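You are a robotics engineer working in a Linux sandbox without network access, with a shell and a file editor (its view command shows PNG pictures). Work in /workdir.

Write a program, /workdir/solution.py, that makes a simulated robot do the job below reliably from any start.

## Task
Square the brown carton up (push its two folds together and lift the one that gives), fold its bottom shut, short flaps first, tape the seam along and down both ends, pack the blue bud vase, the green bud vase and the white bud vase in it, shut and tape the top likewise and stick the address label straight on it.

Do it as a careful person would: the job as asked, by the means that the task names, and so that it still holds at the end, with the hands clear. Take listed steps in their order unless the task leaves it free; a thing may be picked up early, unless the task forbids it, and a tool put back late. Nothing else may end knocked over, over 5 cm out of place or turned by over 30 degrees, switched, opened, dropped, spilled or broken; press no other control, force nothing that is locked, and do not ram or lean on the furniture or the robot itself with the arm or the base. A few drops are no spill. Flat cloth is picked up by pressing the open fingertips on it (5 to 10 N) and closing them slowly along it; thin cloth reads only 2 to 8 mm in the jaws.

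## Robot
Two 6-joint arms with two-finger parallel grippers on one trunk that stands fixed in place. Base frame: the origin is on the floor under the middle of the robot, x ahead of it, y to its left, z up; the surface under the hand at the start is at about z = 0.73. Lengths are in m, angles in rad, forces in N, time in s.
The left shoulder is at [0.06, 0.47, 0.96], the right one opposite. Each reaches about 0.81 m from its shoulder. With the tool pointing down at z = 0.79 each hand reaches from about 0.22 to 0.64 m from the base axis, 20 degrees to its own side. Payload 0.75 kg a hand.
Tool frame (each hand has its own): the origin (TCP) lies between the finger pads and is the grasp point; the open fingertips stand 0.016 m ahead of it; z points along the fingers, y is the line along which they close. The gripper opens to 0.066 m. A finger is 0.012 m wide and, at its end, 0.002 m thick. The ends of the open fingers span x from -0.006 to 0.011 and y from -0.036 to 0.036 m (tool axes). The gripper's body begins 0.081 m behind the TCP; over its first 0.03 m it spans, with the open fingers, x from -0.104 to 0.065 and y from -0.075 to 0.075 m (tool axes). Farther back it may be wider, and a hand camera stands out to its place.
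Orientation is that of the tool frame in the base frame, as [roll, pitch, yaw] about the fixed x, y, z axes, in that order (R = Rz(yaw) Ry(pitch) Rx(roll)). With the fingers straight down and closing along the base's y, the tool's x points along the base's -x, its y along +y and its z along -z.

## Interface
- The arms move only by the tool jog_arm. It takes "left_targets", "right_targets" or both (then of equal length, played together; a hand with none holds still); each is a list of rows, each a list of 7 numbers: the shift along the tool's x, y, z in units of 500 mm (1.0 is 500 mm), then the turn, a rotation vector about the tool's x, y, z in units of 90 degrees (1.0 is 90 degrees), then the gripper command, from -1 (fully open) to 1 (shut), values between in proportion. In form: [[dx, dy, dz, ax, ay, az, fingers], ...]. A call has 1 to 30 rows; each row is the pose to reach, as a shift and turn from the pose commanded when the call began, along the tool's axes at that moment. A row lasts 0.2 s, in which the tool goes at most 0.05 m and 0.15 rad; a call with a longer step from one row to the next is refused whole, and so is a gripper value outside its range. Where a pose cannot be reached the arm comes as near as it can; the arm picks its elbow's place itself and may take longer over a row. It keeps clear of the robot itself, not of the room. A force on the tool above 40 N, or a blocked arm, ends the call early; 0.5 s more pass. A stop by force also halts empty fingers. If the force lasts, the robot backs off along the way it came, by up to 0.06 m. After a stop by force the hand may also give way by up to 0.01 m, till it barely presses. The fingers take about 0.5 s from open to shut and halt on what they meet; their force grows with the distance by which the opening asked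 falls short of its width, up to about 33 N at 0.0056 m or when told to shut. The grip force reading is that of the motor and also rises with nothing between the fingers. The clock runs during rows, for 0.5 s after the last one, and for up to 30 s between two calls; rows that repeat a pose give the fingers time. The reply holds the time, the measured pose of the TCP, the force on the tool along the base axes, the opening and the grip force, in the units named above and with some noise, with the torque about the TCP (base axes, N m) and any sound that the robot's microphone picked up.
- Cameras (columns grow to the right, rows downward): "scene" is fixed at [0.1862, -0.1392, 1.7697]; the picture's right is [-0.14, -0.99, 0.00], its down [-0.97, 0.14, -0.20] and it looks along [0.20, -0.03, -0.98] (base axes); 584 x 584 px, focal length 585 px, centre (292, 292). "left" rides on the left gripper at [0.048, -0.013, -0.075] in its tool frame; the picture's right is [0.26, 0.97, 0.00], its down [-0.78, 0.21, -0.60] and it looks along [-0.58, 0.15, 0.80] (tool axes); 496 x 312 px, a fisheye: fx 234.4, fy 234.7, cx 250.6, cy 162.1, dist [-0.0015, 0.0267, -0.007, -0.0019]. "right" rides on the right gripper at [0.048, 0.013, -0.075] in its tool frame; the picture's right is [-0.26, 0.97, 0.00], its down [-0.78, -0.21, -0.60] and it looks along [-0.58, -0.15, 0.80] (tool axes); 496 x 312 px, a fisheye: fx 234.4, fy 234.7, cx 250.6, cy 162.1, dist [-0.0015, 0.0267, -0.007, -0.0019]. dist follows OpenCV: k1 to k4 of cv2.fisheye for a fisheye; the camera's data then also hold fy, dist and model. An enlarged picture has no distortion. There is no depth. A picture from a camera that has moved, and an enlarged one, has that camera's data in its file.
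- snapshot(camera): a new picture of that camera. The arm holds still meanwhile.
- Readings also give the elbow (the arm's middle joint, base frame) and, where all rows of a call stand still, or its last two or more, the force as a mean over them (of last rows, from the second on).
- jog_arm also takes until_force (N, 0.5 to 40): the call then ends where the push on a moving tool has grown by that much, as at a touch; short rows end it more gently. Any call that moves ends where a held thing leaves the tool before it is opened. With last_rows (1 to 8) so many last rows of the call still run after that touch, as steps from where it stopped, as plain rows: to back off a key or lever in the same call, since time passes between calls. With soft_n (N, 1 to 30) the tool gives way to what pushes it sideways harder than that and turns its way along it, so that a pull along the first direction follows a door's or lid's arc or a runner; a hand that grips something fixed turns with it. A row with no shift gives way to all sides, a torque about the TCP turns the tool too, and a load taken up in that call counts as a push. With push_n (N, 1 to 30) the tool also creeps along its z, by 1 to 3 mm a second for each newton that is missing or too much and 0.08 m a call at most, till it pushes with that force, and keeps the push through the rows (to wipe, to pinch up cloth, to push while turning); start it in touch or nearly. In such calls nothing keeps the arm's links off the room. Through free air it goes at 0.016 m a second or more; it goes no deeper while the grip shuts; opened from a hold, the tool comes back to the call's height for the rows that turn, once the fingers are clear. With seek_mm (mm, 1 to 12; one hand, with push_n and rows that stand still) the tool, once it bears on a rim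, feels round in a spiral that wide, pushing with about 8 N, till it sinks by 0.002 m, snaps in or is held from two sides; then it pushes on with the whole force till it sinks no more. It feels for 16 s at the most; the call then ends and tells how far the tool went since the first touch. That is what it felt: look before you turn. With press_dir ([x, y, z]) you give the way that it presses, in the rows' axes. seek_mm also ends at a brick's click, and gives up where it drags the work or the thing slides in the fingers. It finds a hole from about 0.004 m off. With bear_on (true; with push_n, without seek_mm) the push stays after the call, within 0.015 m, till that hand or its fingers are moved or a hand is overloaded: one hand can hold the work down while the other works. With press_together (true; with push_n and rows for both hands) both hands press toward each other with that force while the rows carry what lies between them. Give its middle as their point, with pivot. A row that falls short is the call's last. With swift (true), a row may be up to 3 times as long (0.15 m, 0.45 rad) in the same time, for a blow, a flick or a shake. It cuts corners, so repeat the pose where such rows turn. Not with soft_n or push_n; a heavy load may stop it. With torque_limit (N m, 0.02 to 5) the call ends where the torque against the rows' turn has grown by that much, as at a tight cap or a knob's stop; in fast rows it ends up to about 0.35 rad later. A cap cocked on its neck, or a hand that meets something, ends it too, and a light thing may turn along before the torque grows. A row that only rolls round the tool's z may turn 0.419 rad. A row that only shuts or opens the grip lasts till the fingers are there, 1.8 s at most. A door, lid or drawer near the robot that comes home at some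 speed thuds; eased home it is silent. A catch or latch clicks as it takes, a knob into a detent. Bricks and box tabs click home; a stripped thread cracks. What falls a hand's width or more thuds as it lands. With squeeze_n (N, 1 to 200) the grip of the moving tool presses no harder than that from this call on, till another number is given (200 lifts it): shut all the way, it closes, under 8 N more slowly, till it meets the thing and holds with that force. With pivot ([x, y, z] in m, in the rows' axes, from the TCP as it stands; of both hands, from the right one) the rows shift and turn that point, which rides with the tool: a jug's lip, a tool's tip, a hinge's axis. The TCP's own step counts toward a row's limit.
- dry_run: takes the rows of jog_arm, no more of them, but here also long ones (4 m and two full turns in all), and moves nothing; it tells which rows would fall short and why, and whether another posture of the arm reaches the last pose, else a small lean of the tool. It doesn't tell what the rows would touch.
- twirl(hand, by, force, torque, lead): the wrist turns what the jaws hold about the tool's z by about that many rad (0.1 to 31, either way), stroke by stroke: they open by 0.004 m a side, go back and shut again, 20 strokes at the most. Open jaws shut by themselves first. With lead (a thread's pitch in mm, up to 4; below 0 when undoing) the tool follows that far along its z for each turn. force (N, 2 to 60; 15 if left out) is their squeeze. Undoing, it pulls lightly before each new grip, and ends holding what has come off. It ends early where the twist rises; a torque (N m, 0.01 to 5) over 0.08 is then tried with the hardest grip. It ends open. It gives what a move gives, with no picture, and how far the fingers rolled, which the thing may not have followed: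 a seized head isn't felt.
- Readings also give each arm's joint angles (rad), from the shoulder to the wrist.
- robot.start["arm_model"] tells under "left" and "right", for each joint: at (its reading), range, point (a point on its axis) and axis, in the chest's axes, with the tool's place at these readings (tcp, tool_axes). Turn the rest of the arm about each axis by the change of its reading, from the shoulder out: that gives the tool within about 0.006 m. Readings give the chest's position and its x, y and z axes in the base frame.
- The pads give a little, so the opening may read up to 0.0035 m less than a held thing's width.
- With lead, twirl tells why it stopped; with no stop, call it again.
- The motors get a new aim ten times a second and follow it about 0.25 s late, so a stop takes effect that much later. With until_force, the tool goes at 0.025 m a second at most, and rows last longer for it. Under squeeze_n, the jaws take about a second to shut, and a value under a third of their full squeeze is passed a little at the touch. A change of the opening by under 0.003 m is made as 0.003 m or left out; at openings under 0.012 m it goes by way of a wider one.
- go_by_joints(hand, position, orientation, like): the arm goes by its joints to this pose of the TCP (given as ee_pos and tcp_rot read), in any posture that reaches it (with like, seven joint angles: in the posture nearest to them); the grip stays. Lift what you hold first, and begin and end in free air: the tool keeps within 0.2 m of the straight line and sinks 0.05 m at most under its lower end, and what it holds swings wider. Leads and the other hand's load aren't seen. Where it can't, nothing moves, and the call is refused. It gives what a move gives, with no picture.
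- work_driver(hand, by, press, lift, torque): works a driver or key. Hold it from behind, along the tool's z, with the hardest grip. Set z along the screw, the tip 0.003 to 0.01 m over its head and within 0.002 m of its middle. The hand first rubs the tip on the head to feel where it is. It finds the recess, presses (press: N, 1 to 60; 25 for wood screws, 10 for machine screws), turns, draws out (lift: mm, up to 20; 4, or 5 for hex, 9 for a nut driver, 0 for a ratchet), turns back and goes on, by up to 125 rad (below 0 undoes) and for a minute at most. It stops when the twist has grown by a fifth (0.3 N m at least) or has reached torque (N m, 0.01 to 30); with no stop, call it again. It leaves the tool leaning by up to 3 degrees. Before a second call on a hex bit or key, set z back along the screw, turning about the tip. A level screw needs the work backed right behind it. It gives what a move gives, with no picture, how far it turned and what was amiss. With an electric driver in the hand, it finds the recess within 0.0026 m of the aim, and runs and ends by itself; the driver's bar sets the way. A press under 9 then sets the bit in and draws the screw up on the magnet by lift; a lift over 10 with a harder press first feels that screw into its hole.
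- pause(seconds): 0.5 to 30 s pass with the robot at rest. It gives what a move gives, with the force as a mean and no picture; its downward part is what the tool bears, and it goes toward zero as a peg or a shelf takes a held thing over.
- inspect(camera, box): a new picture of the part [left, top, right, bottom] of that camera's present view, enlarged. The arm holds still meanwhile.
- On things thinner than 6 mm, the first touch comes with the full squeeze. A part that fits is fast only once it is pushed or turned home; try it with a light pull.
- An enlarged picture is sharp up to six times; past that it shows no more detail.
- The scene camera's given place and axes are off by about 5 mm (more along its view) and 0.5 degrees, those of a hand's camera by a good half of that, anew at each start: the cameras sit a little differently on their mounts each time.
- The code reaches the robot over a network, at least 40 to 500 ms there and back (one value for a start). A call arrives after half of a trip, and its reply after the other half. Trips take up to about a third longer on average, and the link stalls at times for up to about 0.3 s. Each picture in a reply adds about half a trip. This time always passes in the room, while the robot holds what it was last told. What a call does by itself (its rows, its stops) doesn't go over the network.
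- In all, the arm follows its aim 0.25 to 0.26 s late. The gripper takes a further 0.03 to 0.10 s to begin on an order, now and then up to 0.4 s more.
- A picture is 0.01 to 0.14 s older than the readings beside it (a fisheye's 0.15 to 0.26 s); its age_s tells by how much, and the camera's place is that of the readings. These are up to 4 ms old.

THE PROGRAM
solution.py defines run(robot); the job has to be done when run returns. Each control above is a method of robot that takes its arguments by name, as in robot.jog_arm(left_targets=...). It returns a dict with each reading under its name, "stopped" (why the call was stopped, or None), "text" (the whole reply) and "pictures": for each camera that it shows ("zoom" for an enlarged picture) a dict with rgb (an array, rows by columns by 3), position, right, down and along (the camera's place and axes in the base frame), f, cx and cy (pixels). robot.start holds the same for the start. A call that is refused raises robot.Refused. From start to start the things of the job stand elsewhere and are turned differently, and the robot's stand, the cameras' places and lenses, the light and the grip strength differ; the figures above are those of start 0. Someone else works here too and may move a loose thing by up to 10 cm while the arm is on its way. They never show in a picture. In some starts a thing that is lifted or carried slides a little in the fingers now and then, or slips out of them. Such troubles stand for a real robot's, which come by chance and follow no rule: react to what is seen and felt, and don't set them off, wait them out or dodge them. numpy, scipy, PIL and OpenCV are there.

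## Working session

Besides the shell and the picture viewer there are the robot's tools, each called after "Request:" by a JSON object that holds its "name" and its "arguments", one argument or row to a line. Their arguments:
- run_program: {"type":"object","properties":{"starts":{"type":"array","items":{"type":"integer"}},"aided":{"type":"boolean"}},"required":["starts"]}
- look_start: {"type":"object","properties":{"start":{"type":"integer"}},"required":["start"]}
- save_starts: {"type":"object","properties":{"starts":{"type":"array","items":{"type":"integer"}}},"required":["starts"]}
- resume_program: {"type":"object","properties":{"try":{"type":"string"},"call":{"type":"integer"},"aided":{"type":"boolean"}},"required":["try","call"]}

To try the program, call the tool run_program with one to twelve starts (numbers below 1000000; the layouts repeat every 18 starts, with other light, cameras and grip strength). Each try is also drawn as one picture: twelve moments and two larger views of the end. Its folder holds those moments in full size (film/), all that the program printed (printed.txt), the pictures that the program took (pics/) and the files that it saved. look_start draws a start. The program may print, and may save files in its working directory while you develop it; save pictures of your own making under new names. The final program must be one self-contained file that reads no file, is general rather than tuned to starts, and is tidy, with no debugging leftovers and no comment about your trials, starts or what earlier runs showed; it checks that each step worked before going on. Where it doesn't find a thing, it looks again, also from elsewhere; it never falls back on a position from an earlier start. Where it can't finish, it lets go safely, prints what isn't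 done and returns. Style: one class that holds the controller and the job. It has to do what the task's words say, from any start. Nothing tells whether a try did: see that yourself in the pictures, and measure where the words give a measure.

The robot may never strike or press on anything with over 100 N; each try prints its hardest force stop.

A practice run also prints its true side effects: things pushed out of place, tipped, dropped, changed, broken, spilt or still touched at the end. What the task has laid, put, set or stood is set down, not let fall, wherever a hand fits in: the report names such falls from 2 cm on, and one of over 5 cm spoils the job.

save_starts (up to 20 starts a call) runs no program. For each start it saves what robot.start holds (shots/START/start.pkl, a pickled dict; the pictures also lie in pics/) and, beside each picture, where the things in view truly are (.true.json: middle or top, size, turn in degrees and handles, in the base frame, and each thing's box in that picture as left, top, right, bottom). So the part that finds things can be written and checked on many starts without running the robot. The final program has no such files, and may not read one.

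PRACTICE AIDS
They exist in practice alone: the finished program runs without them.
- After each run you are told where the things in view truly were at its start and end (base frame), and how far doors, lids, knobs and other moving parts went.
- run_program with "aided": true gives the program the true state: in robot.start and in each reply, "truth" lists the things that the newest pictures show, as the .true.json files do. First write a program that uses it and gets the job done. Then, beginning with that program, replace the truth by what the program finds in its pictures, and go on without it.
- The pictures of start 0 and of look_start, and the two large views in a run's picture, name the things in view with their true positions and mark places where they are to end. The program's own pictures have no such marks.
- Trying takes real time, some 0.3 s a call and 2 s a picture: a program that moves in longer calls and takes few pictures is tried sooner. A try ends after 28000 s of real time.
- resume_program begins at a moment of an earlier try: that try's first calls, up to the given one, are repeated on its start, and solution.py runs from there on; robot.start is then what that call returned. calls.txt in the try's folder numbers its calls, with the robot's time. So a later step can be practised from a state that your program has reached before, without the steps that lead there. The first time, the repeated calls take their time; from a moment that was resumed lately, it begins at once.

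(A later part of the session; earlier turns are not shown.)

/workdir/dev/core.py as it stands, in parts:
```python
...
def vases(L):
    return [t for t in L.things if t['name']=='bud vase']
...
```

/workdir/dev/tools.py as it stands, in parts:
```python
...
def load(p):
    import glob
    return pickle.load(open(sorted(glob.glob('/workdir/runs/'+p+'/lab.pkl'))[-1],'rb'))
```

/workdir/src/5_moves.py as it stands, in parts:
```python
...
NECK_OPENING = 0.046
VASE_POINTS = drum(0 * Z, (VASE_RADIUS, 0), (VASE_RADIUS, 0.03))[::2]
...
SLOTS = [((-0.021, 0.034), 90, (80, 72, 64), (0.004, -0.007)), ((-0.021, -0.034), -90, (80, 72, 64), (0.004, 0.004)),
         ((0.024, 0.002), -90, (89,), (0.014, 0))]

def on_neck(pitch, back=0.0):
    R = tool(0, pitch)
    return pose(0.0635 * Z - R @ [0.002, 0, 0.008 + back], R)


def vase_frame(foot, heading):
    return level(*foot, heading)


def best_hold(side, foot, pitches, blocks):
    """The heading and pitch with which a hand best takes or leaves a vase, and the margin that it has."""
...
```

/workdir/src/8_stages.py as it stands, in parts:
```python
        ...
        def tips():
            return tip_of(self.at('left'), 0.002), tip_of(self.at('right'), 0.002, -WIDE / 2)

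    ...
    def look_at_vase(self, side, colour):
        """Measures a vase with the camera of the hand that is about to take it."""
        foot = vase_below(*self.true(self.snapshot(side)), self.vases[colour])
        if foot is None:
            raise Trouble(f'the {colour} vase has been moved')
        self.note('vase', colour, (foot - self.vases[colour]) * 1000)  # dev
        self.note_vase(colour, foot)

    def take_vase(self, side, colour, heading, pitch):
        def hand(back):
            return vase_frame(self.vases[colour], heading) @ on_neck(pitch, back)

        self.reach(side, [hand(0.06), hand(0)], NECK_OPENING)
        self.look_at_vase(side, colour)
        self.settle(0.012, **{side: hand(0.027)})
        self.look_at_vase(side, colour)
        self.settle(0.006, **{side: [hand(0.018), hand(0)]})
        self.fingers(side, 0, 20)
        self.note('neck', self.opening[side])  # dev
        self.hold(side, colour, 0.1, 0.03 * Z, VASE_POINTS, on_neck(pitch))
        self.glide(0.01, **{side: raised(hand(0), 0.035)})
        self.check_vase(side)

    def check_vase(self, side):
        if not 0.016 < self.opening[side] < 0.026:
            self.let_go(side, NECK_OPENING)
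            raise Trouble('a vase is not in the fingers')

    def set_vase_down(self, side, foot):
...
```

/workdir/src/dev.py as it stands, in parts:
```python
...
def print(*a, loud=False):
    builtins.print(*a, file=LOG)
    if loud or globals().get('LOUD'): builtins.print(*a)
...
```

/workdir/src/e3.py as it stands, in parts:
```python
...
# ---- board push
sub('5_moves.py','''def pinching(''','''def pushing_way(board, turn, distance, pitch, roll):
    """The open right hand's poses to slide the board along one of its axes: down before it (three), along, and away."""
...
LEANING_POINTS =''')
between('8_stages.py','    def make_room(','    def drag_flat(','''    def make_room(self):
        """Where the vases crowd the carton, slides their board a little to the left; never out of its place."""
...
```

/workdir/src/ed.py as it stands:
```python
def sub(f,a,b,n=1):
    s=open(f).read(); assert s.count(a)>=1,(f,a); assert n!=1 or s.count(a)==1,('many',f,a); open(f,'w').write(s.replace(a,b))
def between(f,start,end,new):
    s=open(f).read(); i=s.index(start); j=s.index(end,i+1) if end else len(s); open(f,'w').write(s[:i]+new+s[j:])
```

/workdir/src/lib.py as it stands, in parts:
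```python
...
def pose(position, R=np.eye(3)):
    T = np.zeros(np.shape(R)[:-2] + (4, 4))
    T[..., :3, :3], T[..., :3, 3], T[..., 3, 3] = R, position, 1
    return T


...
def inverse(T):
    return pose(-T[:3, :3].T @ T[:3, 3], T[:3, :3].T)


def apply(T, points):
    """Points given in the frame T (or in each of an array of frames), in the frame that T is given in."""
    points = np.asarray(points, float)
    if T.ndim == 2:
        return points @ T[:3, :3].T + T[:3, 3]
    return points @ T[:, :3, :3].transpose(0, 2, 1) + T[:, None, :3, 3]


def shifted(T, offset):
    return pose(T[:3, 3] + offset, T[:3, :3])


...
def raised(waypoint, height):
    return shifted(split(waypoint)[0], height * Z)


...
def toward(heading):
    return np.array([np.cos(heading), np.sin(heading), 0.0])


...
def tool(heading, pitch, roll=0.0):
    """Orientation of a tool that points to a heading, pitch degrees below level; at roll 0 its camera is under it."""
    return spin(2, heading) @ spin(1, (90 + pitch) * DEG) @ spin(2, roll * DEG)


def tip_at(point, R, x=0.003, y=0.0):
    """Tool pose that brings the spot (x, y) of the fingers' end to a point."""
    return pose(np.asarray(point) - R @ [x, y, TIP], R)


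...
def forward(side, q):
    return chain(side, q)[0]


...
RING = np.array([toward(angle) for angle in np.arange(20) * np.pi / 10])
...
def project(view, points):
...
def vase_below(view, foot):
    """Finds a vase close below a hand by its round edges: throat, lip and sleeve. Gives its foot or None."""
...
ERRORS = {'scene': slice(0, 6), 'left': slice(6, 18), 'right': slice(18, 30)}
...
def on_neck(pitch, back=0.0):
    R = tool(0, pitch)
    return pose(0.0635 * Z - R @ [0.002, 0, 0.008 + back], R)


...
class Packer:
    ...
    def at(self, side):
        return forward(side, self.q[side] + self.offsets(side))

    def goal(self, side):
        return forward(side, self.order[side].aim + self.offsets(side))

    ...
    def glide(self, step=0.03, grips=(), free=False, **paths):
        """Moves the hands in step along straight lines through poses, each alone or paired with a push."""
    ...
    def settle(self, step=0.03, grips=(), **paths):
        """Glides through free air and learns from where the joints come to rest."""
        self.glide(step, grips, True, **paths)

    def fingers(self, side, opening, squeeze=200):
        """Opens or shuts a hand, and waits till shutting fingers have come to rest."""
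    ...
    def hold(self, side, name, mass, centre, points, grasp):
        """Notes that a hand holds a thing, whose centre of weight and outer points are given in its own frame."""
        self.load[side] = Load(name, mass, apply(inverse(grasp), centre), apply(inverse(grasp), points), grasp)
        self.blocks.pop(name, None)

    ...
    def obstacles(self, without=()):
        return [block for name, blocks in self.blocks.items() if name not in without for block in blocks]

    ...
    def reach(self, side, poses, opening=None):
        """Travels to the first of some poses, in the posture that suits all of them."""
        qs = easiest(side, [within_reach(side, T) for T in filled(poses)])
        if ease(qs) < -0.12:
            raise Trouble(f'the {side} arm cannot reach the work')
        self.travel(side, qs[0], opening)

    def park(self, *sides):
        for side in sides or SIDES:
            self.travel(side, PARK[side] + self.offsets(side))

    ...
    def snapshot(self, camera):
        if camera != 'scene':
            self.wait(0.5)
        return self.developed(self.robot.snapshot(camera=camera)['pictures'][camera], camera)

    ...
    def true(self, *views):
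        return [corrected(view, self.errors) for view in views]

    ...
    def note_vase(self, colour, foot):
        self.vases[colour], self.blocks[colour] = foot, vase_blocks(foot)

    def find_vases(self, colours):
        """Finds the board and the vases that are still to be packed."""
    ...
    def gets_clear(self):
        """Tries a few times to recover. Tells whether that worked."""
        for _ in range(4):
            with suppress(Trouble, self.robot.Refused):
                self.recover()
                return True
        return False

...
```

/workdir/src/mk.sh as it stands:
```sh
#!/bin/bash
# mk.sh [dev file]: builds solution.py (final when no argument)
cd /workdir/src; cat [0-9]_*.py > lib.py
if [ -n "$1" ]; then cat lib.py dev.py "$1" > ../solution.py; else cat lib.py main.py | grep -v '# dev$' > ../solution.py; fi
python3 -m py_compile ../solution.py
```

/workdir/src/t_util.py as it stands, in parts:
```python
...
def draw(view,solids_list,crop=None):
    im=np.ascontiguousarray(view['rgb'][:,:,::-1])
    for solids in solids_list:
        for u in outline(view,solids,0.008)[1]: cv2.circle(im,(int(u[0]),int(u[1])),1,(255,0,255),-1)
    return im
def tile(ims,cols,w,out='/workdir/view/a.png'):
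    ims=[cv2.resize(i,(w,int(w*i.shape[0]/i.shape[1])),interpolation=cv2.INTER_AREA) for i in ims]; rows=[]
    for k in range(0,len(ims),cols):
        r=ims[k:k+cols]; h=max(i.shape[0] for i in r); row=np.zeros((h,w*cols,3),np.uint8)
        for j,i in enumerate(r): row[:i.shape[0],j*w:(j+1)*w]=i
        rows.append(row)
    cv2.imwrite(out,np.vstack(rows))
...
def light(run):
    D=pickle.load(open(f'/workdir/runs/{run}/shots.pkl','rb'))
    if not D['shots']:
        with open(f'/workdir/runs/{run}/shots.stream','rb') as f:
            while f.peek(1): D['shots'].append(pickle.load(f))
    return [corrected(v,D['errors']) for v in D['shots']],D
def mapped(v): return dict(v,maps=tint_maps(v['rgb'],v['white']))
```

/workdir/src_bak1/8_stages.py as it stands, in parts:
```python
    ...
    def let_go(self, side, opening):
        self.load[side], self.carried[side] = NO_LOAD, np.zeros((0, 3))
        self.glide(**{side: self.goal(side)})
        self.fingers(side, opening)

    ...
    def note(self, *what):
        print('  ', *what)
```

View /workdir/view/a.png

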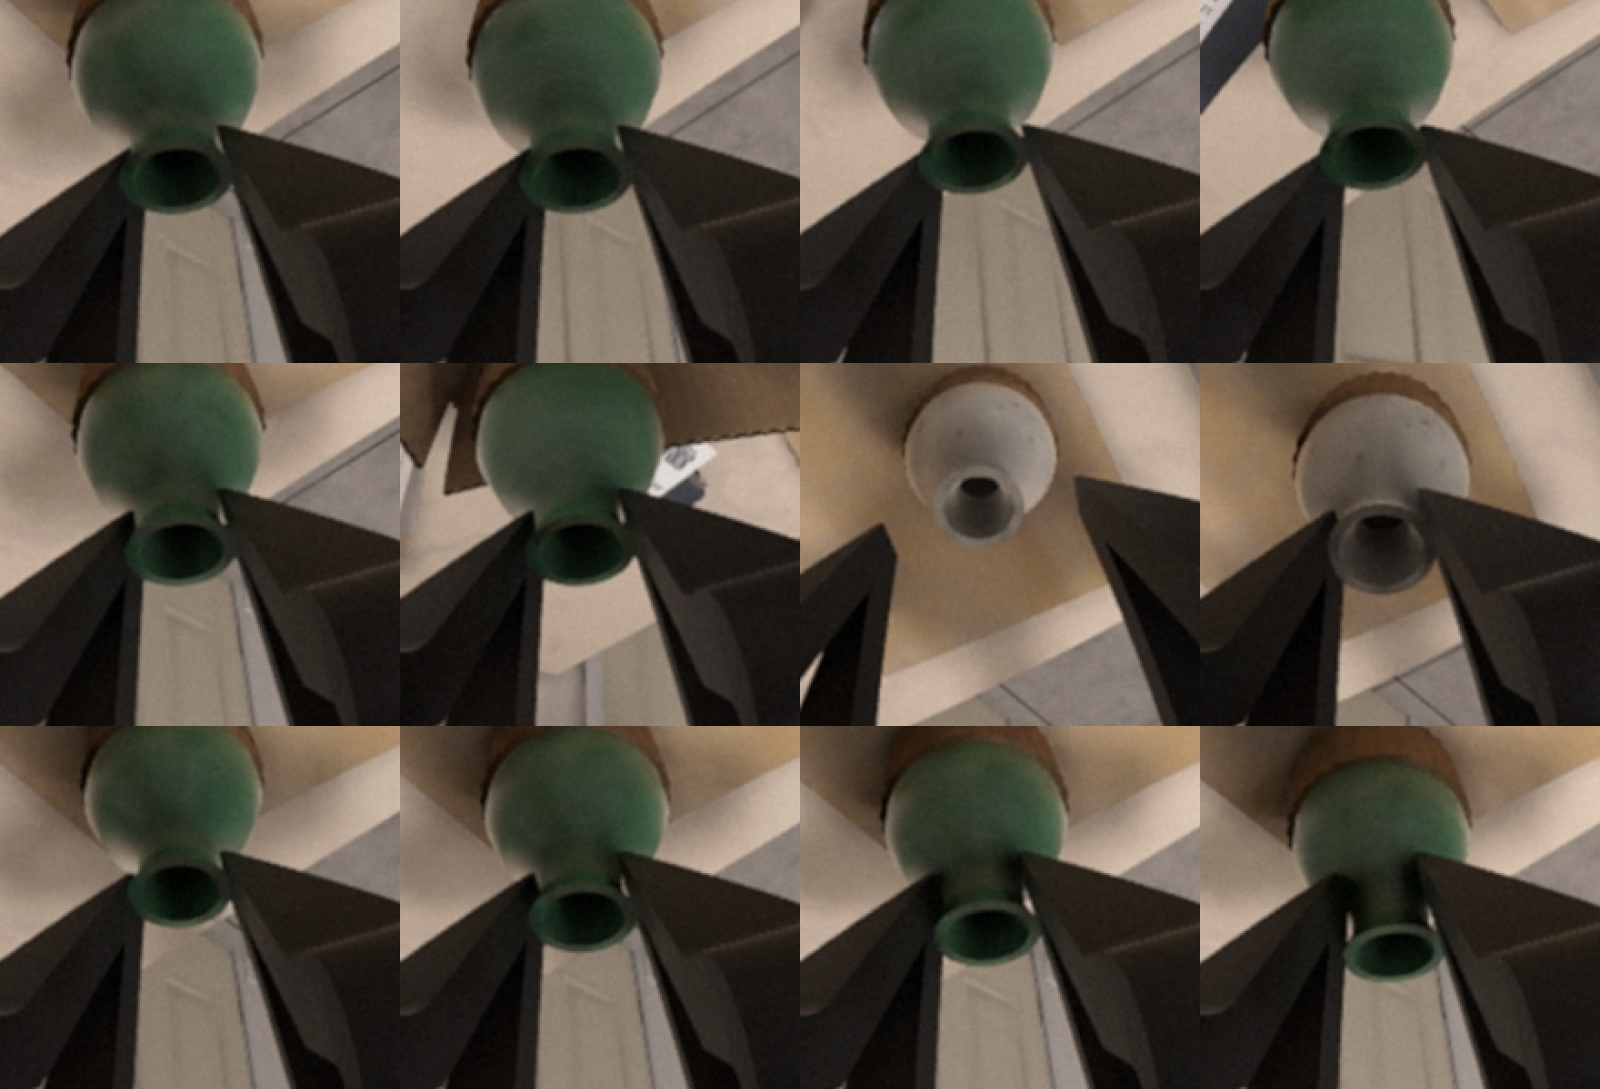

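```bash
cd /workdir/src; cat 7_find.py; sed -n '/^def vase_below/,/^def /p;/^def refine/,/^def /p' 3_vision.py; cat 4_calibration.py
```

```text
    # ------------------------------------------------------------ finding things

    def find_flat(self, guess=(0.42, -0.22, -np.pi / 2), reach=0.28):
        """Place of the flat carton, and the scene view that shows it. Where that camera misses it, a hand looks too."""
        def sought(views):
            place, score = seek(views, 'brown', flat_shape, guess, reach, np.arange(-90, 90, 4) * DEG, 0.006)
            return place if score > 0.2 else None

        self.scene = self.snapshot('scene')
        place = sought(self.true(self.scene))
        if place is None:
            place = self.search_table('the flat carton', 'right', [*guess[:2], TABLE], 0.4, sought)
            self.park('right')
        view = self.zoom([*place[:2], TABLE], 0.24)
        place, share, _ = refine(self.true(view), 'brown', flat_shape, place, [0.02, 0.02, 0.1])
        if share < 0.4:
            raise Trouble('the flat carton was not found')
        return place, view

    def measure_flat(self, count):
        """Finds the flat carton and calibrates the arms and cameras on it."""
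        self.park()
        place, view = self.find_flat()
        self.blocks.setdefault('wall', [(pose([0.4, place[1] - WALL_GAP - 0.5, 1]), np.array([1, 0.5, 1]))])
        for _ in range(3):
            views, first = [view], place
            for side in SIDES:
                views += self.tour(side, [*place[:2], TABLE], 0.34, count)
                self.park(side)
            place, view = self.find_flat(first, 0.14)
            if norm(place[:2] - first[:2]) < 0.003 and abs(place[2] - first[2]) < DEG:
                break
        else:
            raise Trouble('the flat carton does not keep still')
        for _ in range(2):
            traced = [(view, len(self.places), trace_flat(*self.true(view), place)) for view in views]
            sightings = self.sightings + [sighting for sighting in traced if sighting[2] is not None]
            self.errors, places = calibrate(sightings, self.places + [place], self.errors)
            place = places[-1]
        self.sightings = [(dict(view, rgb=None, maps=None), k, edges) for view, k, edges in sightings]
        self.places = places
        if min(sum(view['camera'] == side for view, _, _ in sightings) for side in SIDES) < 3:
            raise Trouble('the hands did not see enough of the flat carton')
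        self.note_tube([*place, FLAT_SKEW])

    def search(self, what, centre, half, tour, fit):
        """Looks with the scene camera, whose view an arm may block, and along a hand's tour till the fit succeeds."""
        views = self.true(self.zoom(centre, half))
        for view in tour:
            views += self.true(view)
            for some in (views, views[1:])[:len(views) - 1]:
                found = fit(some)
                if found is not None:
                    return found
        raise Trouble(what + ' was not found')

    def search_table(self, what, side, centre, distance, fit):
        return self.search(what, centre, 0.25, self.tour(side, centre, distance, 5, (60, 72, 85)), fit)

    def ground(self, points):
        """Height of what a vase would stand on at these points."""
        over_board = block_distance(board_blocks(self.board)[0], points * [1, 1, 0] + BOARD_TOP * Z) < 0.001
        return np.where(over_board, BOARD_TOP, TABLE)

    def note_vase(self, colour, foot):
        self.vases[colour], self.blocks[colour] = foot, vase_blocks(foot)

    def find_vases(self, colours):
        """Finds the board and the vases that are still to be packed."""
        def fit(views):
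            board, score = seek(views, 'wood', board_shape, [0.38, 0.08, 0], 0.22, np.arange(0, 180, 5) * DEG)
            self.board, share, _ = refine(views, 'wood', board_shape, board, [0.02, 0.02, 0.1])
            feet = [seek_vase(views, colour, np.array([*board[:2], BOARD_TOP]), 0.2, self.ground) for colour in colours]
            return feet if score > 0.2 and share > 0.4 and all(foot is not None for foot in feet) else None

        guess = (0.38, 0.08) if self.board is None else self.board[:2]
        for colour, foot in zip(colours, self.search_table('a vase', 'left', [*guess, BOARD_TOP], 0.32, fit)):
            self.note_vase(colour, foot)
        self.blocks['board'] = board_blocks(self.board)

    def find_label(self):
        def fit(views):
            feeder, _ = seek(views, 'navy', feeder_shape, [0.55, 0.05, 0], 0.25, np.arange(-45, 45, 6) * DEG, 0.005)
            label, score = seek(views, 'paper', label_shape, feeder * [1, 1, 0], 0.045,
                                np.arange(-60, 61, 4) * DEG, 0.003)
            label, share, _ = refine(views, 'paper', label_shape, label, [0.02, 0.02, 0.1], (0.006, 0.003))
            return label if score > 0.18 and share > 0.4 else None

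        guess = (0.53, 0.06) if self.label is None else self.label[:2]
        self.label = self.search_table('the label', 'left', [*guess, LABEL_Z], 0.28, fit)
        self.blocks['feeder'] = feeder_blocks(self.label)

    def find_gun(self):
        """Finds the tape gun on the right of the table or, if it was not laid back, any way round where it fell."""
        def fit(views):
            gun, score = seek(views, 'red', gun_shape, [*guess[:2], 0], reach, np.arange(-turn, turn + 1, 4) * DEG)
            gun, share, hits = refine(views, 'red', gun_shape, gun, [0.02, 0.02, 0.1])
            return gun if score > 0.2 and share > 0.4 and hits > 40 else None

        if self.gun_home is None:
            guess = np.array([0.58, self.tube[1] - 0.33]) if self.gun is None else self.gun[:2]
            centre, reach, turn = guess + [-0.15, 0.03], 0.22, 60
        else:
            centre, guess, reach, turn = self.fallen, self.fallen, 0.27, 180
        self.gun = self.search_table('the tape gun', 'right', [*centre[:2], GUN_Z], 0.36, fit)
        self.blocks['gun'] = gun_blocks(self.gun)

    def keep_watch(self):
        """Looks whether someone has moved the things that stand about, and finds those anew that look different."""
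        self.park()
        before, self.watched = self.watched, self.snapshot('scene')
        finders = [(list(self.vases), partial(self.find_vases, list(self.vases))), (['feeder'], self.find_label),
                   (['gun'], self.find_gun)]
        self.note('watch', [round(float(changed(*self.true(before or self.watched, self.watched), self.blocks[name])), 2) for names, _ in finders for name in names if name in self.blocks])  # dev
        for names, find in finders if before else ():
            if any(changed(*self.true(before, self.watched), self.blocks[name]) > 0.4
                   for name in names if name in self.blocks):
                with suppress(Trouble):
                    find()
                self.park()
        if self.site is not None and min(work_margins(self.site, self.obstacles(['carton']), self.edge)) < 0:
            self.site = plan_work(self.obstacles(['carton']), self.edge)[0]

    def note_carton(self, solids, place):
        self.blocks['carton'] = carton_blocks(solids, level(*place[:2], TABLE, place[2]))

    def note_tube(self, tube):
        self.tube, self.stands = np.array(tube), False
        self.note_carton(tube_shape(self.tube, self.upright), self.tube)

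    def find_tube(self):
        """Measures the opened carton as it lies, from the scene camera and the right hand. Tells how well it fits."""
        guess, shape = self.tube, partial(tube_shape, shut=self.upright)
        self.park('left')
        views = [*self.tour('right', [*guess[:2], 0.79], 0.36, 2 + self.retrying, (35, 50))]
        self.park('right')
        views.append(self.zoom([*guess[:2], 0.8], 0.3))
        fits = []
        for skew in np.array([90] if self.upright else [90, 65, 40, 20, 5]) * DEG:
            start, _ = seek(self.true(views[-1]), 'brown', shape, skewed(guess, skew), 0.12,
                            np.arange(-40, 41, 4) * DEG, 0.005)
            fits.append(refine(self.true(*views), 'brown', shape, start, [0.02, 0.02, 0.1, 0.3],
                               (0.02, 0.012, 0.006, 0.003)))
            if fits[-1][1] > 0.7:
                break
        tube, share, _ = max(fits, key=lambda fit: fit[1])
        self.note('tube', tube[:2], tube[2:] / DEG, share)  # dev
        if share < 0.4:
            raise Trouble('the lying carton was not found')
        self.note_tube(tube)
        return share

    def measure_tube(self):
        """Measures the lying carton, however far it has been opened."""
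        if self.lifted:
            self.find_tube()
            self.lifted = self.tube[3] > 5 * DEG
        if not self.lifted:
            self.measure_flat(3)

    def lies_still(self):
        view = self.true(self.zoom([*self.tube[:2], TABLE], 0.26))
        now, share, _ = refine(view, 'brown', lambda p: tube_shape([*p, self.tube[3]], self.upright), self.tube[:3],
                               [0.02, 0.02, 0.1], (0.02, 0.01, 0.004))
        leniency = 1 + 2 * np.sin(self.tube[3])
        self.note('lies', (now - self.tube[:3]) * [1000, 1000, 1 / DEG], share)  # dev
        return share > 0.45 and np.all(np.abs(now - self.tube[:3]) < leniency * np.array([0.004, 0.004, 2 * DEG]))

    def note_box(self, place, short, long):
        """Notes where the carton is expected to stand, square, with its short and long flaps at these angles."""
        self.box, self.stands = np.array([*place[:3], np.pi / 2, *np.array([short, long, short, long]) * DEG]), True
        self.note_carton(box_shape(self.box, self.upright), self.box)

    def fit_box(self, views, guess, reaches=(0.015, 0.008, 0.004, 0.003)):
        spread = [0.02, 0.02, 0.1, 0.05] + [0.15] * 4
        return refine(views, 'brown', partial(box_shape, upright=self.upright), guess, spread, reaches)[:2]

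    def find_box(self):
        """Measures the standing carton and its flaps with all cameras. Tells how well it fits."""
        def sought(flaps, degrees):
            shape, turns = partial(box_shape, upright=self.upright), np.arange(-degrees, degrees + 1, 4) * DEG
            return seek(self.true(views[0]), 'brown', shape, [*self.box[:3], np.pi / 2, *flaps], 0.14, turns)[0]

        self.park()
        views = [self.zoom(standing(self.box, self.upright)[:3, 3] + 0.03 * Z, 0.27)]
        guess = sought(self.box[4:], 40)
        self.note_carton(box_shape(guess, self.upright), guess)
        for side in SIDES:
            views += self.tour(side, standing(guess, self.upright)[:3, 3], 0.36, 1 + self.retrying, (40, 50, 60))
            self.park(side)
        fits = [self.fit_box(self.true(*views), guess)]
        for flaps in FLAP_STATES if fits[0][1] < 0.65 or self.retrying else ():
            fits.append(self.fit_box(self.true(*views), sought(np.tile(flaps, 2) * DEG, 88)))
        box, share = max(fits, key=lambda fit: fit[1] + 0.03 * (fit is fits[0]))
        self.note('box', box[:2], box[2:] / DEG, [round(fit[1], 2) for fit in fits[1:]], share)  # dev
        if share < 0.5:
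            raise Trouble('the standing carton was not found')
        box[4:] = np.roll(box[4:], 2 * (abs(wrap(box[2] - self.site[2])) > np.pi / 2))
        box[2] = self.site[2] + wrap(2 * (box[2] - self.site[2])) / 2
        self.box = box
        self.note_carton(box_shape(box, self.upright), box)
        return share

    def find_carton(self, shut):
        """Finds out whether the carton lies or stands and, once its bottom is shut, which way up."""
        lying_fit = standing_fit = 0
        self.upright, self.tube = shut, laid(self.site) if shut else self.tube
        with suppress(Trouble):
            lying_fit = self.find_tube()
        self.upright = False
        self.note_box(self.site, 90 * shut, 90 * shut)
        with suppress(Trouble):
            standing_fit = self.find_box()
        if not lying_fit and not standing_fit:
            raise Trouble('the carton was not found')
        if lying_fit > standing_fit:
            self.upright = shut
            self.note_tube(self.tube)
        elif shut and not self.seam_is_taped():
            self.upright = True
            self.note_box(self.box, 0, 0)

    def follow_box(self, angles=None):
        """Checks with the scene camera that the carton has shifted little, and gives its frame as it stands now."""
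        self.box[4:] = self.box[4:] if angles is None else np.array(angles) * DEG
        view = self.true(self.zoom(standing(self.box, self.upright)[:3, 3], 0.22))
        now, share = self.fit_box(view, self.box, (0.015, 0.008, 0.004))
        self.note('still', (now - self.box)[:2] * 1000, (now - self.box)[2:] / DEG, share)  # dev
        if share < 0.45 or norm(now[:2] - self.box[:2]) > 0.018 or abs(now[2] - self.box[2]) > 8 * DEG:
            raise Trouble('the carton has been moved')
        self.box[:3] = now[:3]
        return standing(self.box, self.upright)

def refine(views, tint, shape, guess, spread, reaches=(0.012, 0.006, 0.003)):
    """Fits a shape's numbers to its outline in views. Gives them, and the share and count of spots that fit."""
    guess, spread = np.asarray(guess, float), np.asarray(spread, float)
    p = guess
    for reach in reaches:
        edges = [find_edges(view, tint, shape(p), reach) for view in views]

        def errors(numbers):
            corners = np.vstack(shape(numbers))
            return np.concatenate([edge_errors(view, corners, found) for view, found in zip(views, edges)])

        def misfit(numbers):
            return np.concatenate([250 * reach * softened(errors(numbers) / (250 * reach)),
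                                   3 * (numbers - guess) / spread])

        p = least_squares(misfit, p, x_scale=spread, max_nfev=12).x
    hits = int(np.sum(np.abs(errors(p)) < 2))
    return p, hits / max(1, sum(found['seen'] for found in edges)), hits


def seek(views, tint, shape, guess, reach, turns, cell=0.004):
def vase_below(view, foot):
    """Finds a vase close below a hand by its round edges: throat, lip and sleeve. Gives its foot or None."""
    edges = ((0.005, 0.0605), (0.0085, 0.07), (0.0115, 0.07), (0.0255, 0.03))
    rings = [np.vstack([RING * (radius + side) + height * Z for radius, height in edges]) for side in (-0.0008, 0.0008)]
    for cell in (0.001, 0.0002):
        feet = foot + cell * grid(range(-18, 19), range(-18, 19), [0])
        inner, outer = (np.log(colours_at(view, np.vstack(feet[:, None] + ring))) for ring in rings)
        scores = np.nan_to_num(np.minimum(norm(inner - outer), 0.4)).reshape(len(feet), -1).mean(axis=1)
        foot = feet[scores.argmax()]
    return foot if scores.max() > 0.2 else None


# ---------------------------------------------------------------- calibration

# What may be off: the scene camera's pose; for each arm its six joint readings and its camera's mount.
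ERRORS = {'scene': slice(0, 6), 'left': slice(6, 18), 'right': slice(18, 30)}
ARM_SPREAD = [*np.array([1.6, 0.8, 0.8, 4, 2, 2.5]) * DEG] + [0.002] * 3 + [0.25 * DEG] * 3
ERROR_SPREAD = np.array([0.004, 0.004, 0.01] + [0.4 * DEG] * 3 + 2 * ARM_SPREAD)
MOUNT = {side: np.array([0.048, 0.013 * SIGN[side], -0.075]) for side in SIDES}
# With the tool pointing down, the joints' errors may lean a hand, but they shift its fingertips by millimetres only.
DOWNWARD = {side: postures(side, pose([0.38, -0.22 * SIGN[side], 0.85], tool(0, 90)))[0] for side in SIDES}


def corrected(view, errors):
    """A view as it was given, with its camera put where it really was."""
    camera, own = view['camera'], errors[ERRORS[view['camera']]]
    if camera == 'scene':
        at = pose(view['position'])
        return moved(view, at @ twist(own) @ inverse(at))
    true, read = (forward(camera, q) @ pose(MOUNT[camera]) for q in (view['q'] + own[:6], view['q']))
    return moved(view, true @ twist(own[6:]) @ inverse(read))


def trace_flat(view, place):
    """The outline of the flat carton in a view whose camera may be several degrees off; None if it doesn't fit."""
    spot, _ = seek([view], 'brown', flat_shape, place, 0.09, np.arange(-12, 13, 3) * DEG, 0.005)
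    frame = lying(*spot, FLAT_SKEW)

    def shape(p):
        return placed(frame @ twist(p), FLAT_CARTON)

    p, share, hits = refine([view], 'brown', shape, np.zeros(6), [0.03] * 3 + [0.1] * 3, (0.016, 0.01, 0.005, 0.003))
    return find_edges(view, 'brown', shape(p), 0.003) if share > 0.5 and hits > 25 else None


def calibrate(sightings, places, errors):
    """Fits the errors and the flat carton's places to sightings (view, number of the place, edges)."""
    def misfit(numbers, tolerance):
        corners = [np.vstack(flat_shape(place)) for place in numbers[30:].reshape(-1, 3)]
        outlines = [edge_errors(corrected(view, numbers), corners[k], edges) / tolerance
                    for view, k, edges in sightings]
        damped = [softened(e) * np.sqrt(80 / max(len(e), 25)) for e in outlines]
        shifts = [(forward(side, q + numbers[ERRORS[side]][:6]) - forward(side, q))[:3, 3] / 0.004
                  for side, q in DOWNWARD.items()]
        return np.concatenate(damped + shifts + [numbers[:30] / ERROR_SPREAD])

    scale = np.concatenate([ERROR_SPREAD, np.tile([0.01, 0.01, 0.03], len(places))])
    numbers = np.concatenate([errors, np.ravel(places)])
    for tolerance in (10, 3, 1):
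        numbers = least_squares(misfit, numbers, x_scale=scale, max_nfev=20, args=(tolerance,)).x
    return numbers[:30], list(numbers[30:].reshape(-1, 3))
```

```bash
cd /workdir/src; cat > t64.py <<'EOF'
from t_util import *
ims=[]
for run,sel in (('137_start4062',[3,4,5,6,7,8,9,12,17]),('139_start4062',[3,4,9,10]),('138_start4062',range(2,10))):
    V,D=light(run)
    W=[v for v in V if v['camera']=='right']
    for i in sel:
        v=mapped(W[i]); H=forward('right',v['q']+D['errors'][ERRORS['right']][:6])
        pitch=89 if (run[:3]=='139' and i>8) else 72
        F=H@inverse(on_neck(pitch))
        foot=vase_below(v,F[:3,3])
        print(run,i,v['call'],None if foot is None else np.round(1000*apply(inverse(F),foot),1), np.round(F[:3,2],2), round(F[2,3],4))
        im=draw(v,[])
        if foot is not None:
            for r,h in ((0.0085,0.07),(0.0115,0.07),(0.0255,0.03)):
                for u in project(v,foot+RING*r+h*Z): cv2.circle(im,(int(u[0]+.5),int(u[1]+.5)),0,(255,0,255),-1)
        for y in (-0.01,0.01):
            for p in ([7,16],[-1,16],[12,0],[-10,0]):
                u=project(v,apply(H,np.array([p[0]/1000,y,p[1]/1000]))); cv2.circle(im,(int(u[0]+.5),int(u[1]+.5)),0,(0,255,255),-1)
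        ims.append(im[60:220,170:350])
tile(ims,7,240)
EOF
python3 t64.py
```

```text
137_start4062 3 671 [-6.3  0.6  0. ] [-0.  0.  1.] 0.7765
137_start4062 4 673 [-7.4  1.3  0.2] [-0.02 -0.01  1.  ] 0.8048
137_start4062 5 675 [-10.5   1.6   0.4] [-0.03 -0.02  1.  ] 0.833
137_start4062 6 677 [-14.6   0.2   0.7] [-0.04 -0.03  1.  ] 0.8546
137_start4062 7 679 [-17.3   2.2   1.1] [-0.06 -0.03  1.  ] 0.8782
137_start4062 8 681 [-17.6   2.5   1.4] [-0.07 -0.04  1.  ] 0.9
137_start4062 9 683 [-20.4   1.4   1.8] [-0.09 -0.04  1.  ] 0.9203
137_start4062 12 689 [-22.5   3.8   3. ] [-0.14 -0.05  0.99] 0.9666
137_start4062 17 698 [-13.5   4.6   0.3] [-0.05  0.04  1.  ] 0.9198
139_start4062 3 667 [-2.6 -0.3 -0. ] [-0.  0.  1.] 0.7736
139_start4062 4 670 [-3.   2.2  0.2] [-0.06  0.04  1.  ] 0.9181
139_start4062 9 713 [-0.9  0.5  0. ] [-0.01  0.    1.  ] 0.7755
139_start4062 10 717 [ -4.5 -11.3   1.9] [ 0.13 -0.1   0.99] 0.9217
138_start4062 2 654 [-8.6  3.5 -0. ] [0. 0. 1.] 0.7533
138_start4062 3 659 [-7.9  3.2  0. ] [-0. -0.  1.] 0.751
138_start4062 4 664 [-2.2  1.1  0. ] [-0. -0.  1.] 0.7469
138_start4062 5 669 [ 2.8 -0.5  0. ] [-0.  0.  1.] 0.7447
138_start4062 6 674 [ 2.5 -0.4 -0. ] [ 0. -0.  1.] 0.745
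138_start4062 7 679 [ 3.7  0.3 -0. ] [-0. -0.  1.] 0.7446
138_start4062 8 684 [ 5.8  0.7 -0.1] [-0.01 -0.01  1.  ] 0.7443
138_start4062 9 689 [ 9.  -0.  -0.1] [-0.01 -0.01  1.  ] 0.7438
```

View /workdir/view/a.png

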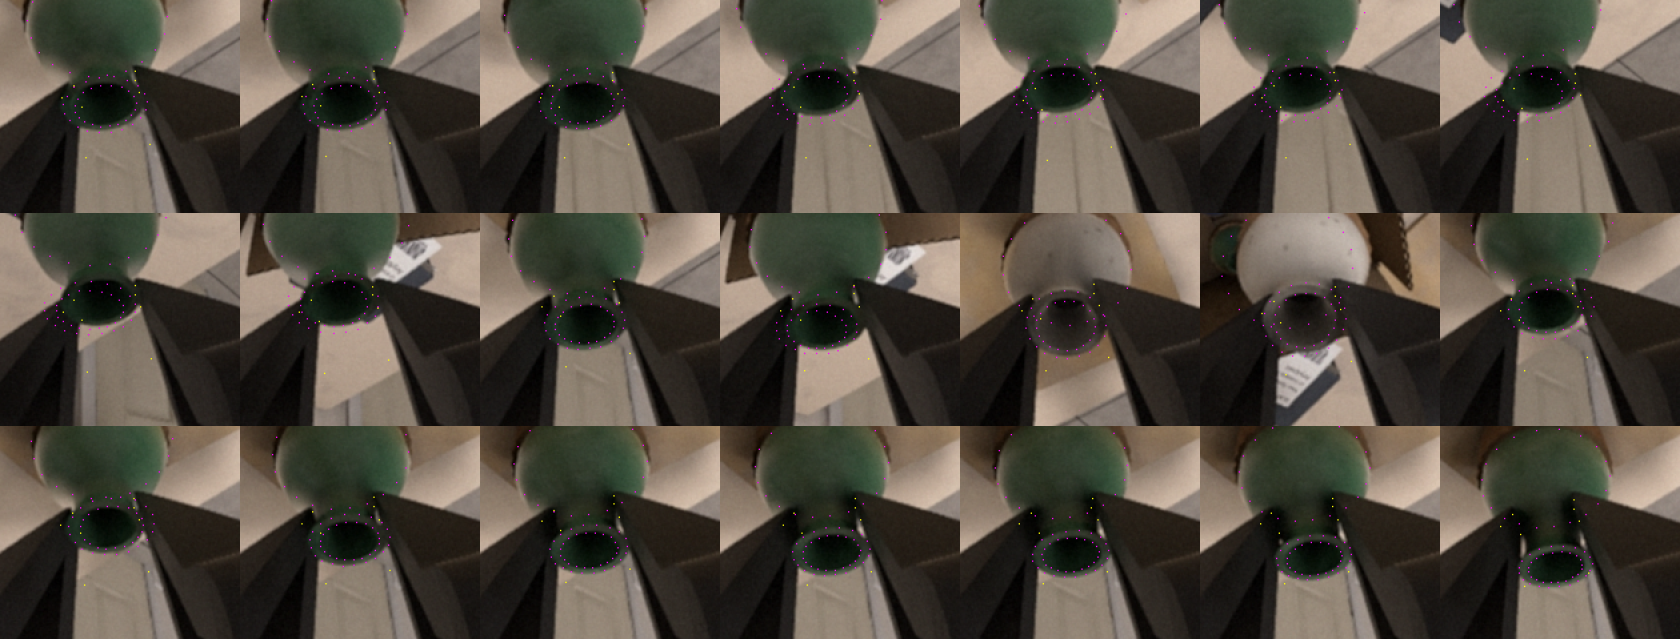

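```bash
cd /workdir; cp -r src src_bak11; cd src; cat ed.py; python3 - <<'EOF'
from ed import *
sub('5_moves.py','''def on_neck(pitch, back=0.0):
    R = tool(0, pitch)
    return pose(0.0635 * Z - R @ [0.002, 0, 0.008 + back], R)
''','''def on_neck(pitch, back=0.0):
    """A hand with the middle of its fingertips where a vase's neck begins."""
    R = tool(0, pitch)
    return tip_at(0.056 * Z - back * R[:, 2], R, 0.002)
''')
between('8_stages.py','    def take_vase(self','    def check_vase(self','''    def sits_deep(self, side):
        """Whether the hand's camera sees the held vase well between the fingers and not out toward their tips."""
        view = self.true(self.snapshot(side))[0]
        frame = self.at(side) @ inverse(self.load[side].grasp)
        foot = vase_below(view, frame[:3, 3])
        self.note('seat', None if foot is None else 1000 * apply(inverse(frame), foot), self.opening[side])  # dev
        return foot is None or apply(inverse(frame), foot)[0] > -0.005

    def take_vase(self, side, colour, heading, pitch):
        """Lifts a vase a little by its neck, and takes it anew if it sits badly."""
        def hand(back):
            return vase_frame(self.vases[colour], heading) @ on_neck(pitch, back)

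        self.reach(side, [hand(0.06), hand(0)], NECK_OPENING)
        self.look_at_vase(side, colour)
        for tries in range(3):
            self.settle(0.012, **{side: hand(0.027)})
            self.look_at_vase(side, colour)
            self.settle(0.006, **{side: [hand(0.018), shifted(hand(0), -0.0015 * tries * toward(heading))]})
            self.fingers(side, 0, 20)
            self.note('neck', self.opening[side])  # dev
            self.hold(side, colour, 0.1, 0.03 * Z, VASE_POINTS, on_neck(pitch))
            self.glide(0.01, **{side: raised(hand(0), 0.035)})
            self.check_vase(side)
            if self.sits_deep(side) or tries == 2:
                return
            self.glide(0.004, **{side: raised(hand(0), 0.002)})
            self.let_go(side, NECK_OPENING)
            self.note_vase(colour, self.vases[colour])

''')
EOF
sed -n '/def look_at_vase/,/def set_vase_down/p' 8_stages.py | head -60
cat > x/v4.py <<'EOF'
STATE = '136_start4062/m9'
LOUD = 0
def experiment(J):
    J.find_vases(list(J.vases)); J.park()
    for k in range(24):
        colour = ('green', 'white')[k % 2]
        pitches = SLOTS[1 + k % 2][2]
        try:
            (heading, pitch), margin = best_hold('right', J.vases[colour], pitches, J.obstacles([colour]))
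            print('CYCLE', k, colour, pitch)
            home = J.vases[colour].copy()
            J.take_vase('right', colour, heading, pitch)
            T = J.goal('right')
            J.glide(0.03, right=[raised(T, 0.03), shifted(T, [0.03, -0.06, 0.03]), raised(T, 0.03), T])
            J.sits_deep('right')
            J.set_vase_down('right', home)
        except Trouble as e:
            print('TROUBLE', e); J.gets_clear(); J.find_vases(list(J.vases)); J.park()
EOF
./mk.sh x/v4.py
```

```text
def sub(f,a,b,n=1):
    s=open(f).read(); assert s.count(a)>=1,(f,a); assert n!=1 or s.count(a)==1,('many',f,a); open(f,'w').write(s.replace(a,b))
def between(f,start,end,new):
    s=open(f).read(); i=s.index(start); j=s.index(end,i+1) if end else len(s); open(f,'w').write(s[:i]+new+s[j:])
    def look_at_vase(self, side, colour):
        """Measures a vase with the camera of the hand that is about to take it."""
        foot = vase_below(*self.true(self.snapshot(side)), self.vases[colour])
        if foot is None:
            raise Trouble(f'the {colour} vase has been moved')
        self.note('vase', colour, (foot - self.vases[colour]) * 1000)  # dev
        self.note_vase(colour, foot)

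    def sits_deep(self, side):
        """Whether the hand's camera sees the held vase well between the fingers and not out toward their tips."""
        view = self.true(self.snapshot(side))[0]
        frame = self.at(side) @ inverse(self.load[side].grasp)
        foot = vase_below(view, frame[:3, 3])
        self.note('seat', None if foot is None else 1000 * apply(inverse(frame), foot), self.opening[side])  # dev
        return foot is None or apply(inverse(frame), foot)[0] > -0.005

    def take_vase(self, side, colour, heading, pitch):
        """Lifts a vase a little by its neck, and takes it anew if it sits badly."""
        def hand(back):
            return vase_frame(self.vases[colour], heading) @ on_neck(pitch, back)

        self.reach(side, [hand(0.06), hand(0)], NECK_OPENING)
        self.look_at_vase(side, colour)
        for tries in range(3):
            self.settle(0.012, **{side: hand(0.027)})
            self.look_at_vase(side, colour)
            self.settle(0.006, **{side: [hand(0.018), shifted(hand(0), -0.0015 * tries * toward(heading))]})
            self.fingers(side, 0, 20)
            self.note('neck', self.opening[side])  # dev
            self.hold(side, colour, 0.1, 0.03 * Z, VASE_POINTS, on_neck(pitch))
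            self.glide(0.01, **{side: raised(hand(0), 0.035)})
            self.check_vase(side)
            if self.sits_deep(side) or tries == 2:
                return
            self.glide(0.004, **{side: raised(hand(0), 0.002)})
            self.let_go(side, NECK_OPENING)
            self.note_vase(colour, self.vases[colour])

    def check_vase(self, side):
        if not 0.016 < self.opening[side] < 0.026:
            self.let_go(side, NECK_OPENING)
            raise Trouble('a vase is not in the fingers')

    def set_vase_down(self, side, foot):
```

Request:
{"name": "resume_program", "arguments": {
  "try": "136_start4062",
  "call": 635
}}

```text
start 4062: the program ran to its end; ended at 1637 s after 577 calls; force stops 0; side effects: none; picture: runs/140_start4062/film.png
truly, at the start (base frame, m): brown carton middle [0.361, -0.284, 0.732], turned -46.0 degrees; bud vase middle [0.359, -0.016, 0.777], turned -98.0 degrees; brown carton inside top [0.331, -0.313, 0.798], turned -46.0 degrees; bud vase middle [0.364, 0.08, 0.777], turned -98.0 degrees; bud vase middle [0.28, 0.039, 0.777], turned -98.0 degrees; address label middle [0.491, -0.092, 0.805], turned -92.0 degrees; brown carton left wall middle [0.337, -0.258, 0.738], turned to 2.0 degrees (shut 90.0, open 0.0); brown carton left bottom flap middle [0.281, -0.312, 0.738], turned to 0.0 degrees (shut 90.0, open 0.0); brown carton front bottom flap middle [0.303, -0.34, 0.732], turned to 0.1 degrees (shut 90.0, open 0.0); brown carton left top flap middle [0.393, -0.205, 0.738], turned to 0.0 degrees (shut 90.0, open 0.0); brown carton front top flap middle [0.42, -0.228, 0.732], turned to 0.0 degrees (shut 90.0, open 0.0); brown carton back wall middle [0.451, -0.378, 0.74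], turned to 178.0 degrees (shut 90.0, open 0.0); brown carton back bottom flap middle [0.392, -0.434, 0.74], turned to 0.0 degrees (shut 90.0, open 0.0); brown carton back top flap middle [0.51, -0.321, 0.74], turned to -0.2 degrees (shut 90.0, open 0.0); vase board middle [0.323, 0.038, 0.736], turned 82.0 degrees; label feeder middle [0.523, -0.093, 0.767], turned -92.0 degrees
truly, at the end (base frame, m): brown carton middle [0.425, -0.167, 0.78], turned -38.0 degrees; bud vase middle [0.379, -0.257, 0.77], turned 78.0 degrees; brown carton inside top [0.384, -0.219, 0.738], turned -38.0 degrees; bud vase middle [0.362, 0.078, 0.777], turned -102.0 degrees; bud vase middle [0.279, 0.038, 0.777], turned -102.0 degrees; address label middle [0.491, -0.092, 0.805], turned -92.0 degrees; vase board middle [0.325, 0.042, 0.736], turned 82.0 degrees; brown carton left top flap middle [0.304, -0.158, 0.857], turned to -0.0 degrees (shut 90.0, open 0.0); brown carton left wall middle [0.304, -0.158, 0.78], turned to 89.0 degrees (shut 90.0, open 0.0); brown carton front top flap middle [0.429, -0.162, 0.861], turned to -10.7 degrees (shut 90.0, open 0.0); brown carton left bottom flap middle [0.331, -0.178, 0.736], turned to 89.8 degrees (shut 90.0, open 0.0); label feeder middle [0.523, -0.093, 0.767], turned -92.0 degrees; brown carton front bottom flap middle [0.404, -0.193, 0.732], turned to 90.1 degrees (shut 90.0, open 0.0); brown carton back top flap middle [0.34, -0.279, 0.861], turned to -11.6 degrees (shut 90.0, open 0.0); brown carton back bottom flap middle [0.365, -0.247, 0.732], turned to 90.0 degrees (shut 90.0, open 0.0); brown carton back wall middle [0.344, -0.274, 0.78], turned to 91.0 degrees (shut 90.0, open 0.0)
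truly, parts that move: brown carton left wall turns from 90 (shut) to 0 (open) degrees: 2 at the start, 2 to 89 on the way, 89 at the end; brown carton left bottom flap turns from 90 (shut) to 0 (open) degrees: 0 at the start, 0 to 89.8 on the way, 89.8 at the end; brown carton front bottom flap turns from 90 (shut) to 0 (open) degrees: 0.1 at the start, 0.1 to 90.1 on the way, 90.1 at the end; brown carton left top flap turns from 90 (shut) to 0 (open) degrees: 0 at the start, 0 to 0 on the way, -0 at the end; brown carton front top flap turns from 90 (shut) to 0 (open) degrees: 0 at the start, -10.7 to 0 on the way, -10.7 at the end; brown carton back wall turns from 90 (shut) to 0 (open) degrees: 178 at the start, 91 to 178 on the way, 91 at the end; brown carton back bottom flap turns from 90 (shut) to 0 (open) degrees: 0 at the start, 0 to 90 on the way, 90 at the end; brown carton back top flap turns from 90 (shut) to 0 (open) degrees: -0.2 at the start, -11.6 to -0.2 on the way, -11.6 at the end
end 1636.6 calls 1212 real 373 step 9 MB 187
```

```bash
cd /workdir/runs; grep -v "^  File\|^    [a-z~^].*(\|Traceback\|^ *[~^]*$\|^<run_path>\|vase green \[\|vase white \[" 140_start4062/log.txt | cut -c1-140 | tr '\n' ' ' | sed 's/CYCLE/\n/g' | sed 's/  */ /g'
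```

```text
 0 green 72 neck 0.0202 seat [-4.774 0.807 0.012] 0.0199 seat [-5.326 0.915 -0.01 ] 0.0199 
 1 white 89 neck 0.0263 seat [ 1.443 0.195 -0.01 ] 0.0193 seat [2.357 0.605 0. ] 0.0193 
 2 green 72 neck 0.0202 seat [-4.662 0.154 0.071] 0.0202 seat [-3.149 0.294 -0.022] 0.0202 
 3 white 89 neck 0.0238 seat [ 1.443 0.191 -0.004] 0.0196 seat [ 0.893 -0.042 0.004] 0.0193 
 4 green 72 neck 0.0199 seat [-5.926 0.353 0.007] 0.0199 neck 0.0202 seat [-2.506 -0.021 -0.007] 0.0202 seat [-3.616 0.723 0.021] 0.0199 
 5 white 89 neck 0.0244 seat [-0.792 0.305 0.005] 0.0196 seat [-0.691 0.568 0.002] 0.0193 
 6 green 72 neck 0.0202 seat [-3.888 0.804 0.006] 0.0202 seat [-5.273 1.623 0.011] 0.0199 
 7 white 89 neck 0.0252 seat [-0.243 0.549 0.001] 0.0196 seat [ 0.489 0.872 -0.001] 0.0196 
 8 green 72 neck 0.0196 seat [-6.415 1.219 0.065] 0.0196 neck 0.0199 seat [ 0.097 -0.175 -0.001] 0.0199 seat [-0.218 0.795 -0.001] 0.0199 
 9 white 89 neck 0.0216 seat [0.413 1.053 0.003] 0.0196 seat [-0.143 0.812 -0. ] 0.0196 
 10 green 72 neck 0.0199 seat [-5.675 0.719 0.007] 0.0196 neck 0.0199 seat [-1.536 0.286 0.008] 0.0199 seat [-1.063 1.466 -0.008] 0.0199 
 11 white 89 neck 0.0221 seat [ 0.672 0.953 -0.001] 0.0196 seat [-0.142 0.812 0. ] 0.0196 
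 12 green 72 neck 0.0202 seat [-3.149 0.294 0.001] 0.0199 seat [-2.855 -0.218 0.001] 0.0199 
 13 white 89 neck 0.026 seat [1.65 0.72 0.009] 0.0196 seat [0.732 0.324 0.001] 0.0193 
 14 green 72 neck 0.0202 seat [-4.087 1.138 -0.023] 0.0199 seat [-4.705 1.033 0.023] 0.0199 
 15 white 89 neck 0.0199 seat [ 0.344 -0.286 0.002] 0.0199 seat [ 0.666 -1.018 0.004] 0.0199 
 16 green 72 neck 0.0199 seat [-5.325 0.916 -0.043] 0.0199 neck 0.0196 seat [0.329 0.642 0.003] 0.0196 seat [0.523 0.293 0.003] 0.0196 
 17 white 89 neck 0.0266 seat [ 1.202 0.745 -0.002] 0.0196 seat [0.914 0.405 0. ] 0.0196 
 18 green 72 neck 0.0202 seat [-4.082 1.158 0.002] 0.0196 seat [-6.048 0.949 0.016] 0.0196 
 19 white 89 neck 0.0224 seat [-1.738 0.989 0.015] 0.0196 seat [-1.056 0.407 0.004] 0.0196 
 20 green 72 neck 0.0199 seat [-4.544 -0.479 0.033] 0.0199 seat [-4.858 0.485 -0.024] 0.0199 
 21 white 89 neck 0.0202 seat [-0.768 0.755 0.004] 0.0199 seat [ 0.102 0.264 -0. ] 0.0199 
 22 green 72 neck 0.0199 seat [-4.934 0.239 0.035] 0.0199 seat [-4.975 1.118 -0.024] 0.0196 
 23 white 89 neck 0.0232 seat [0.308 0.791 0.001] 0.0196 seat [-0.201 1.442 0.001] 0.0196 end 1636.6 calls 1212 real 373 step 9 MB 187 
```

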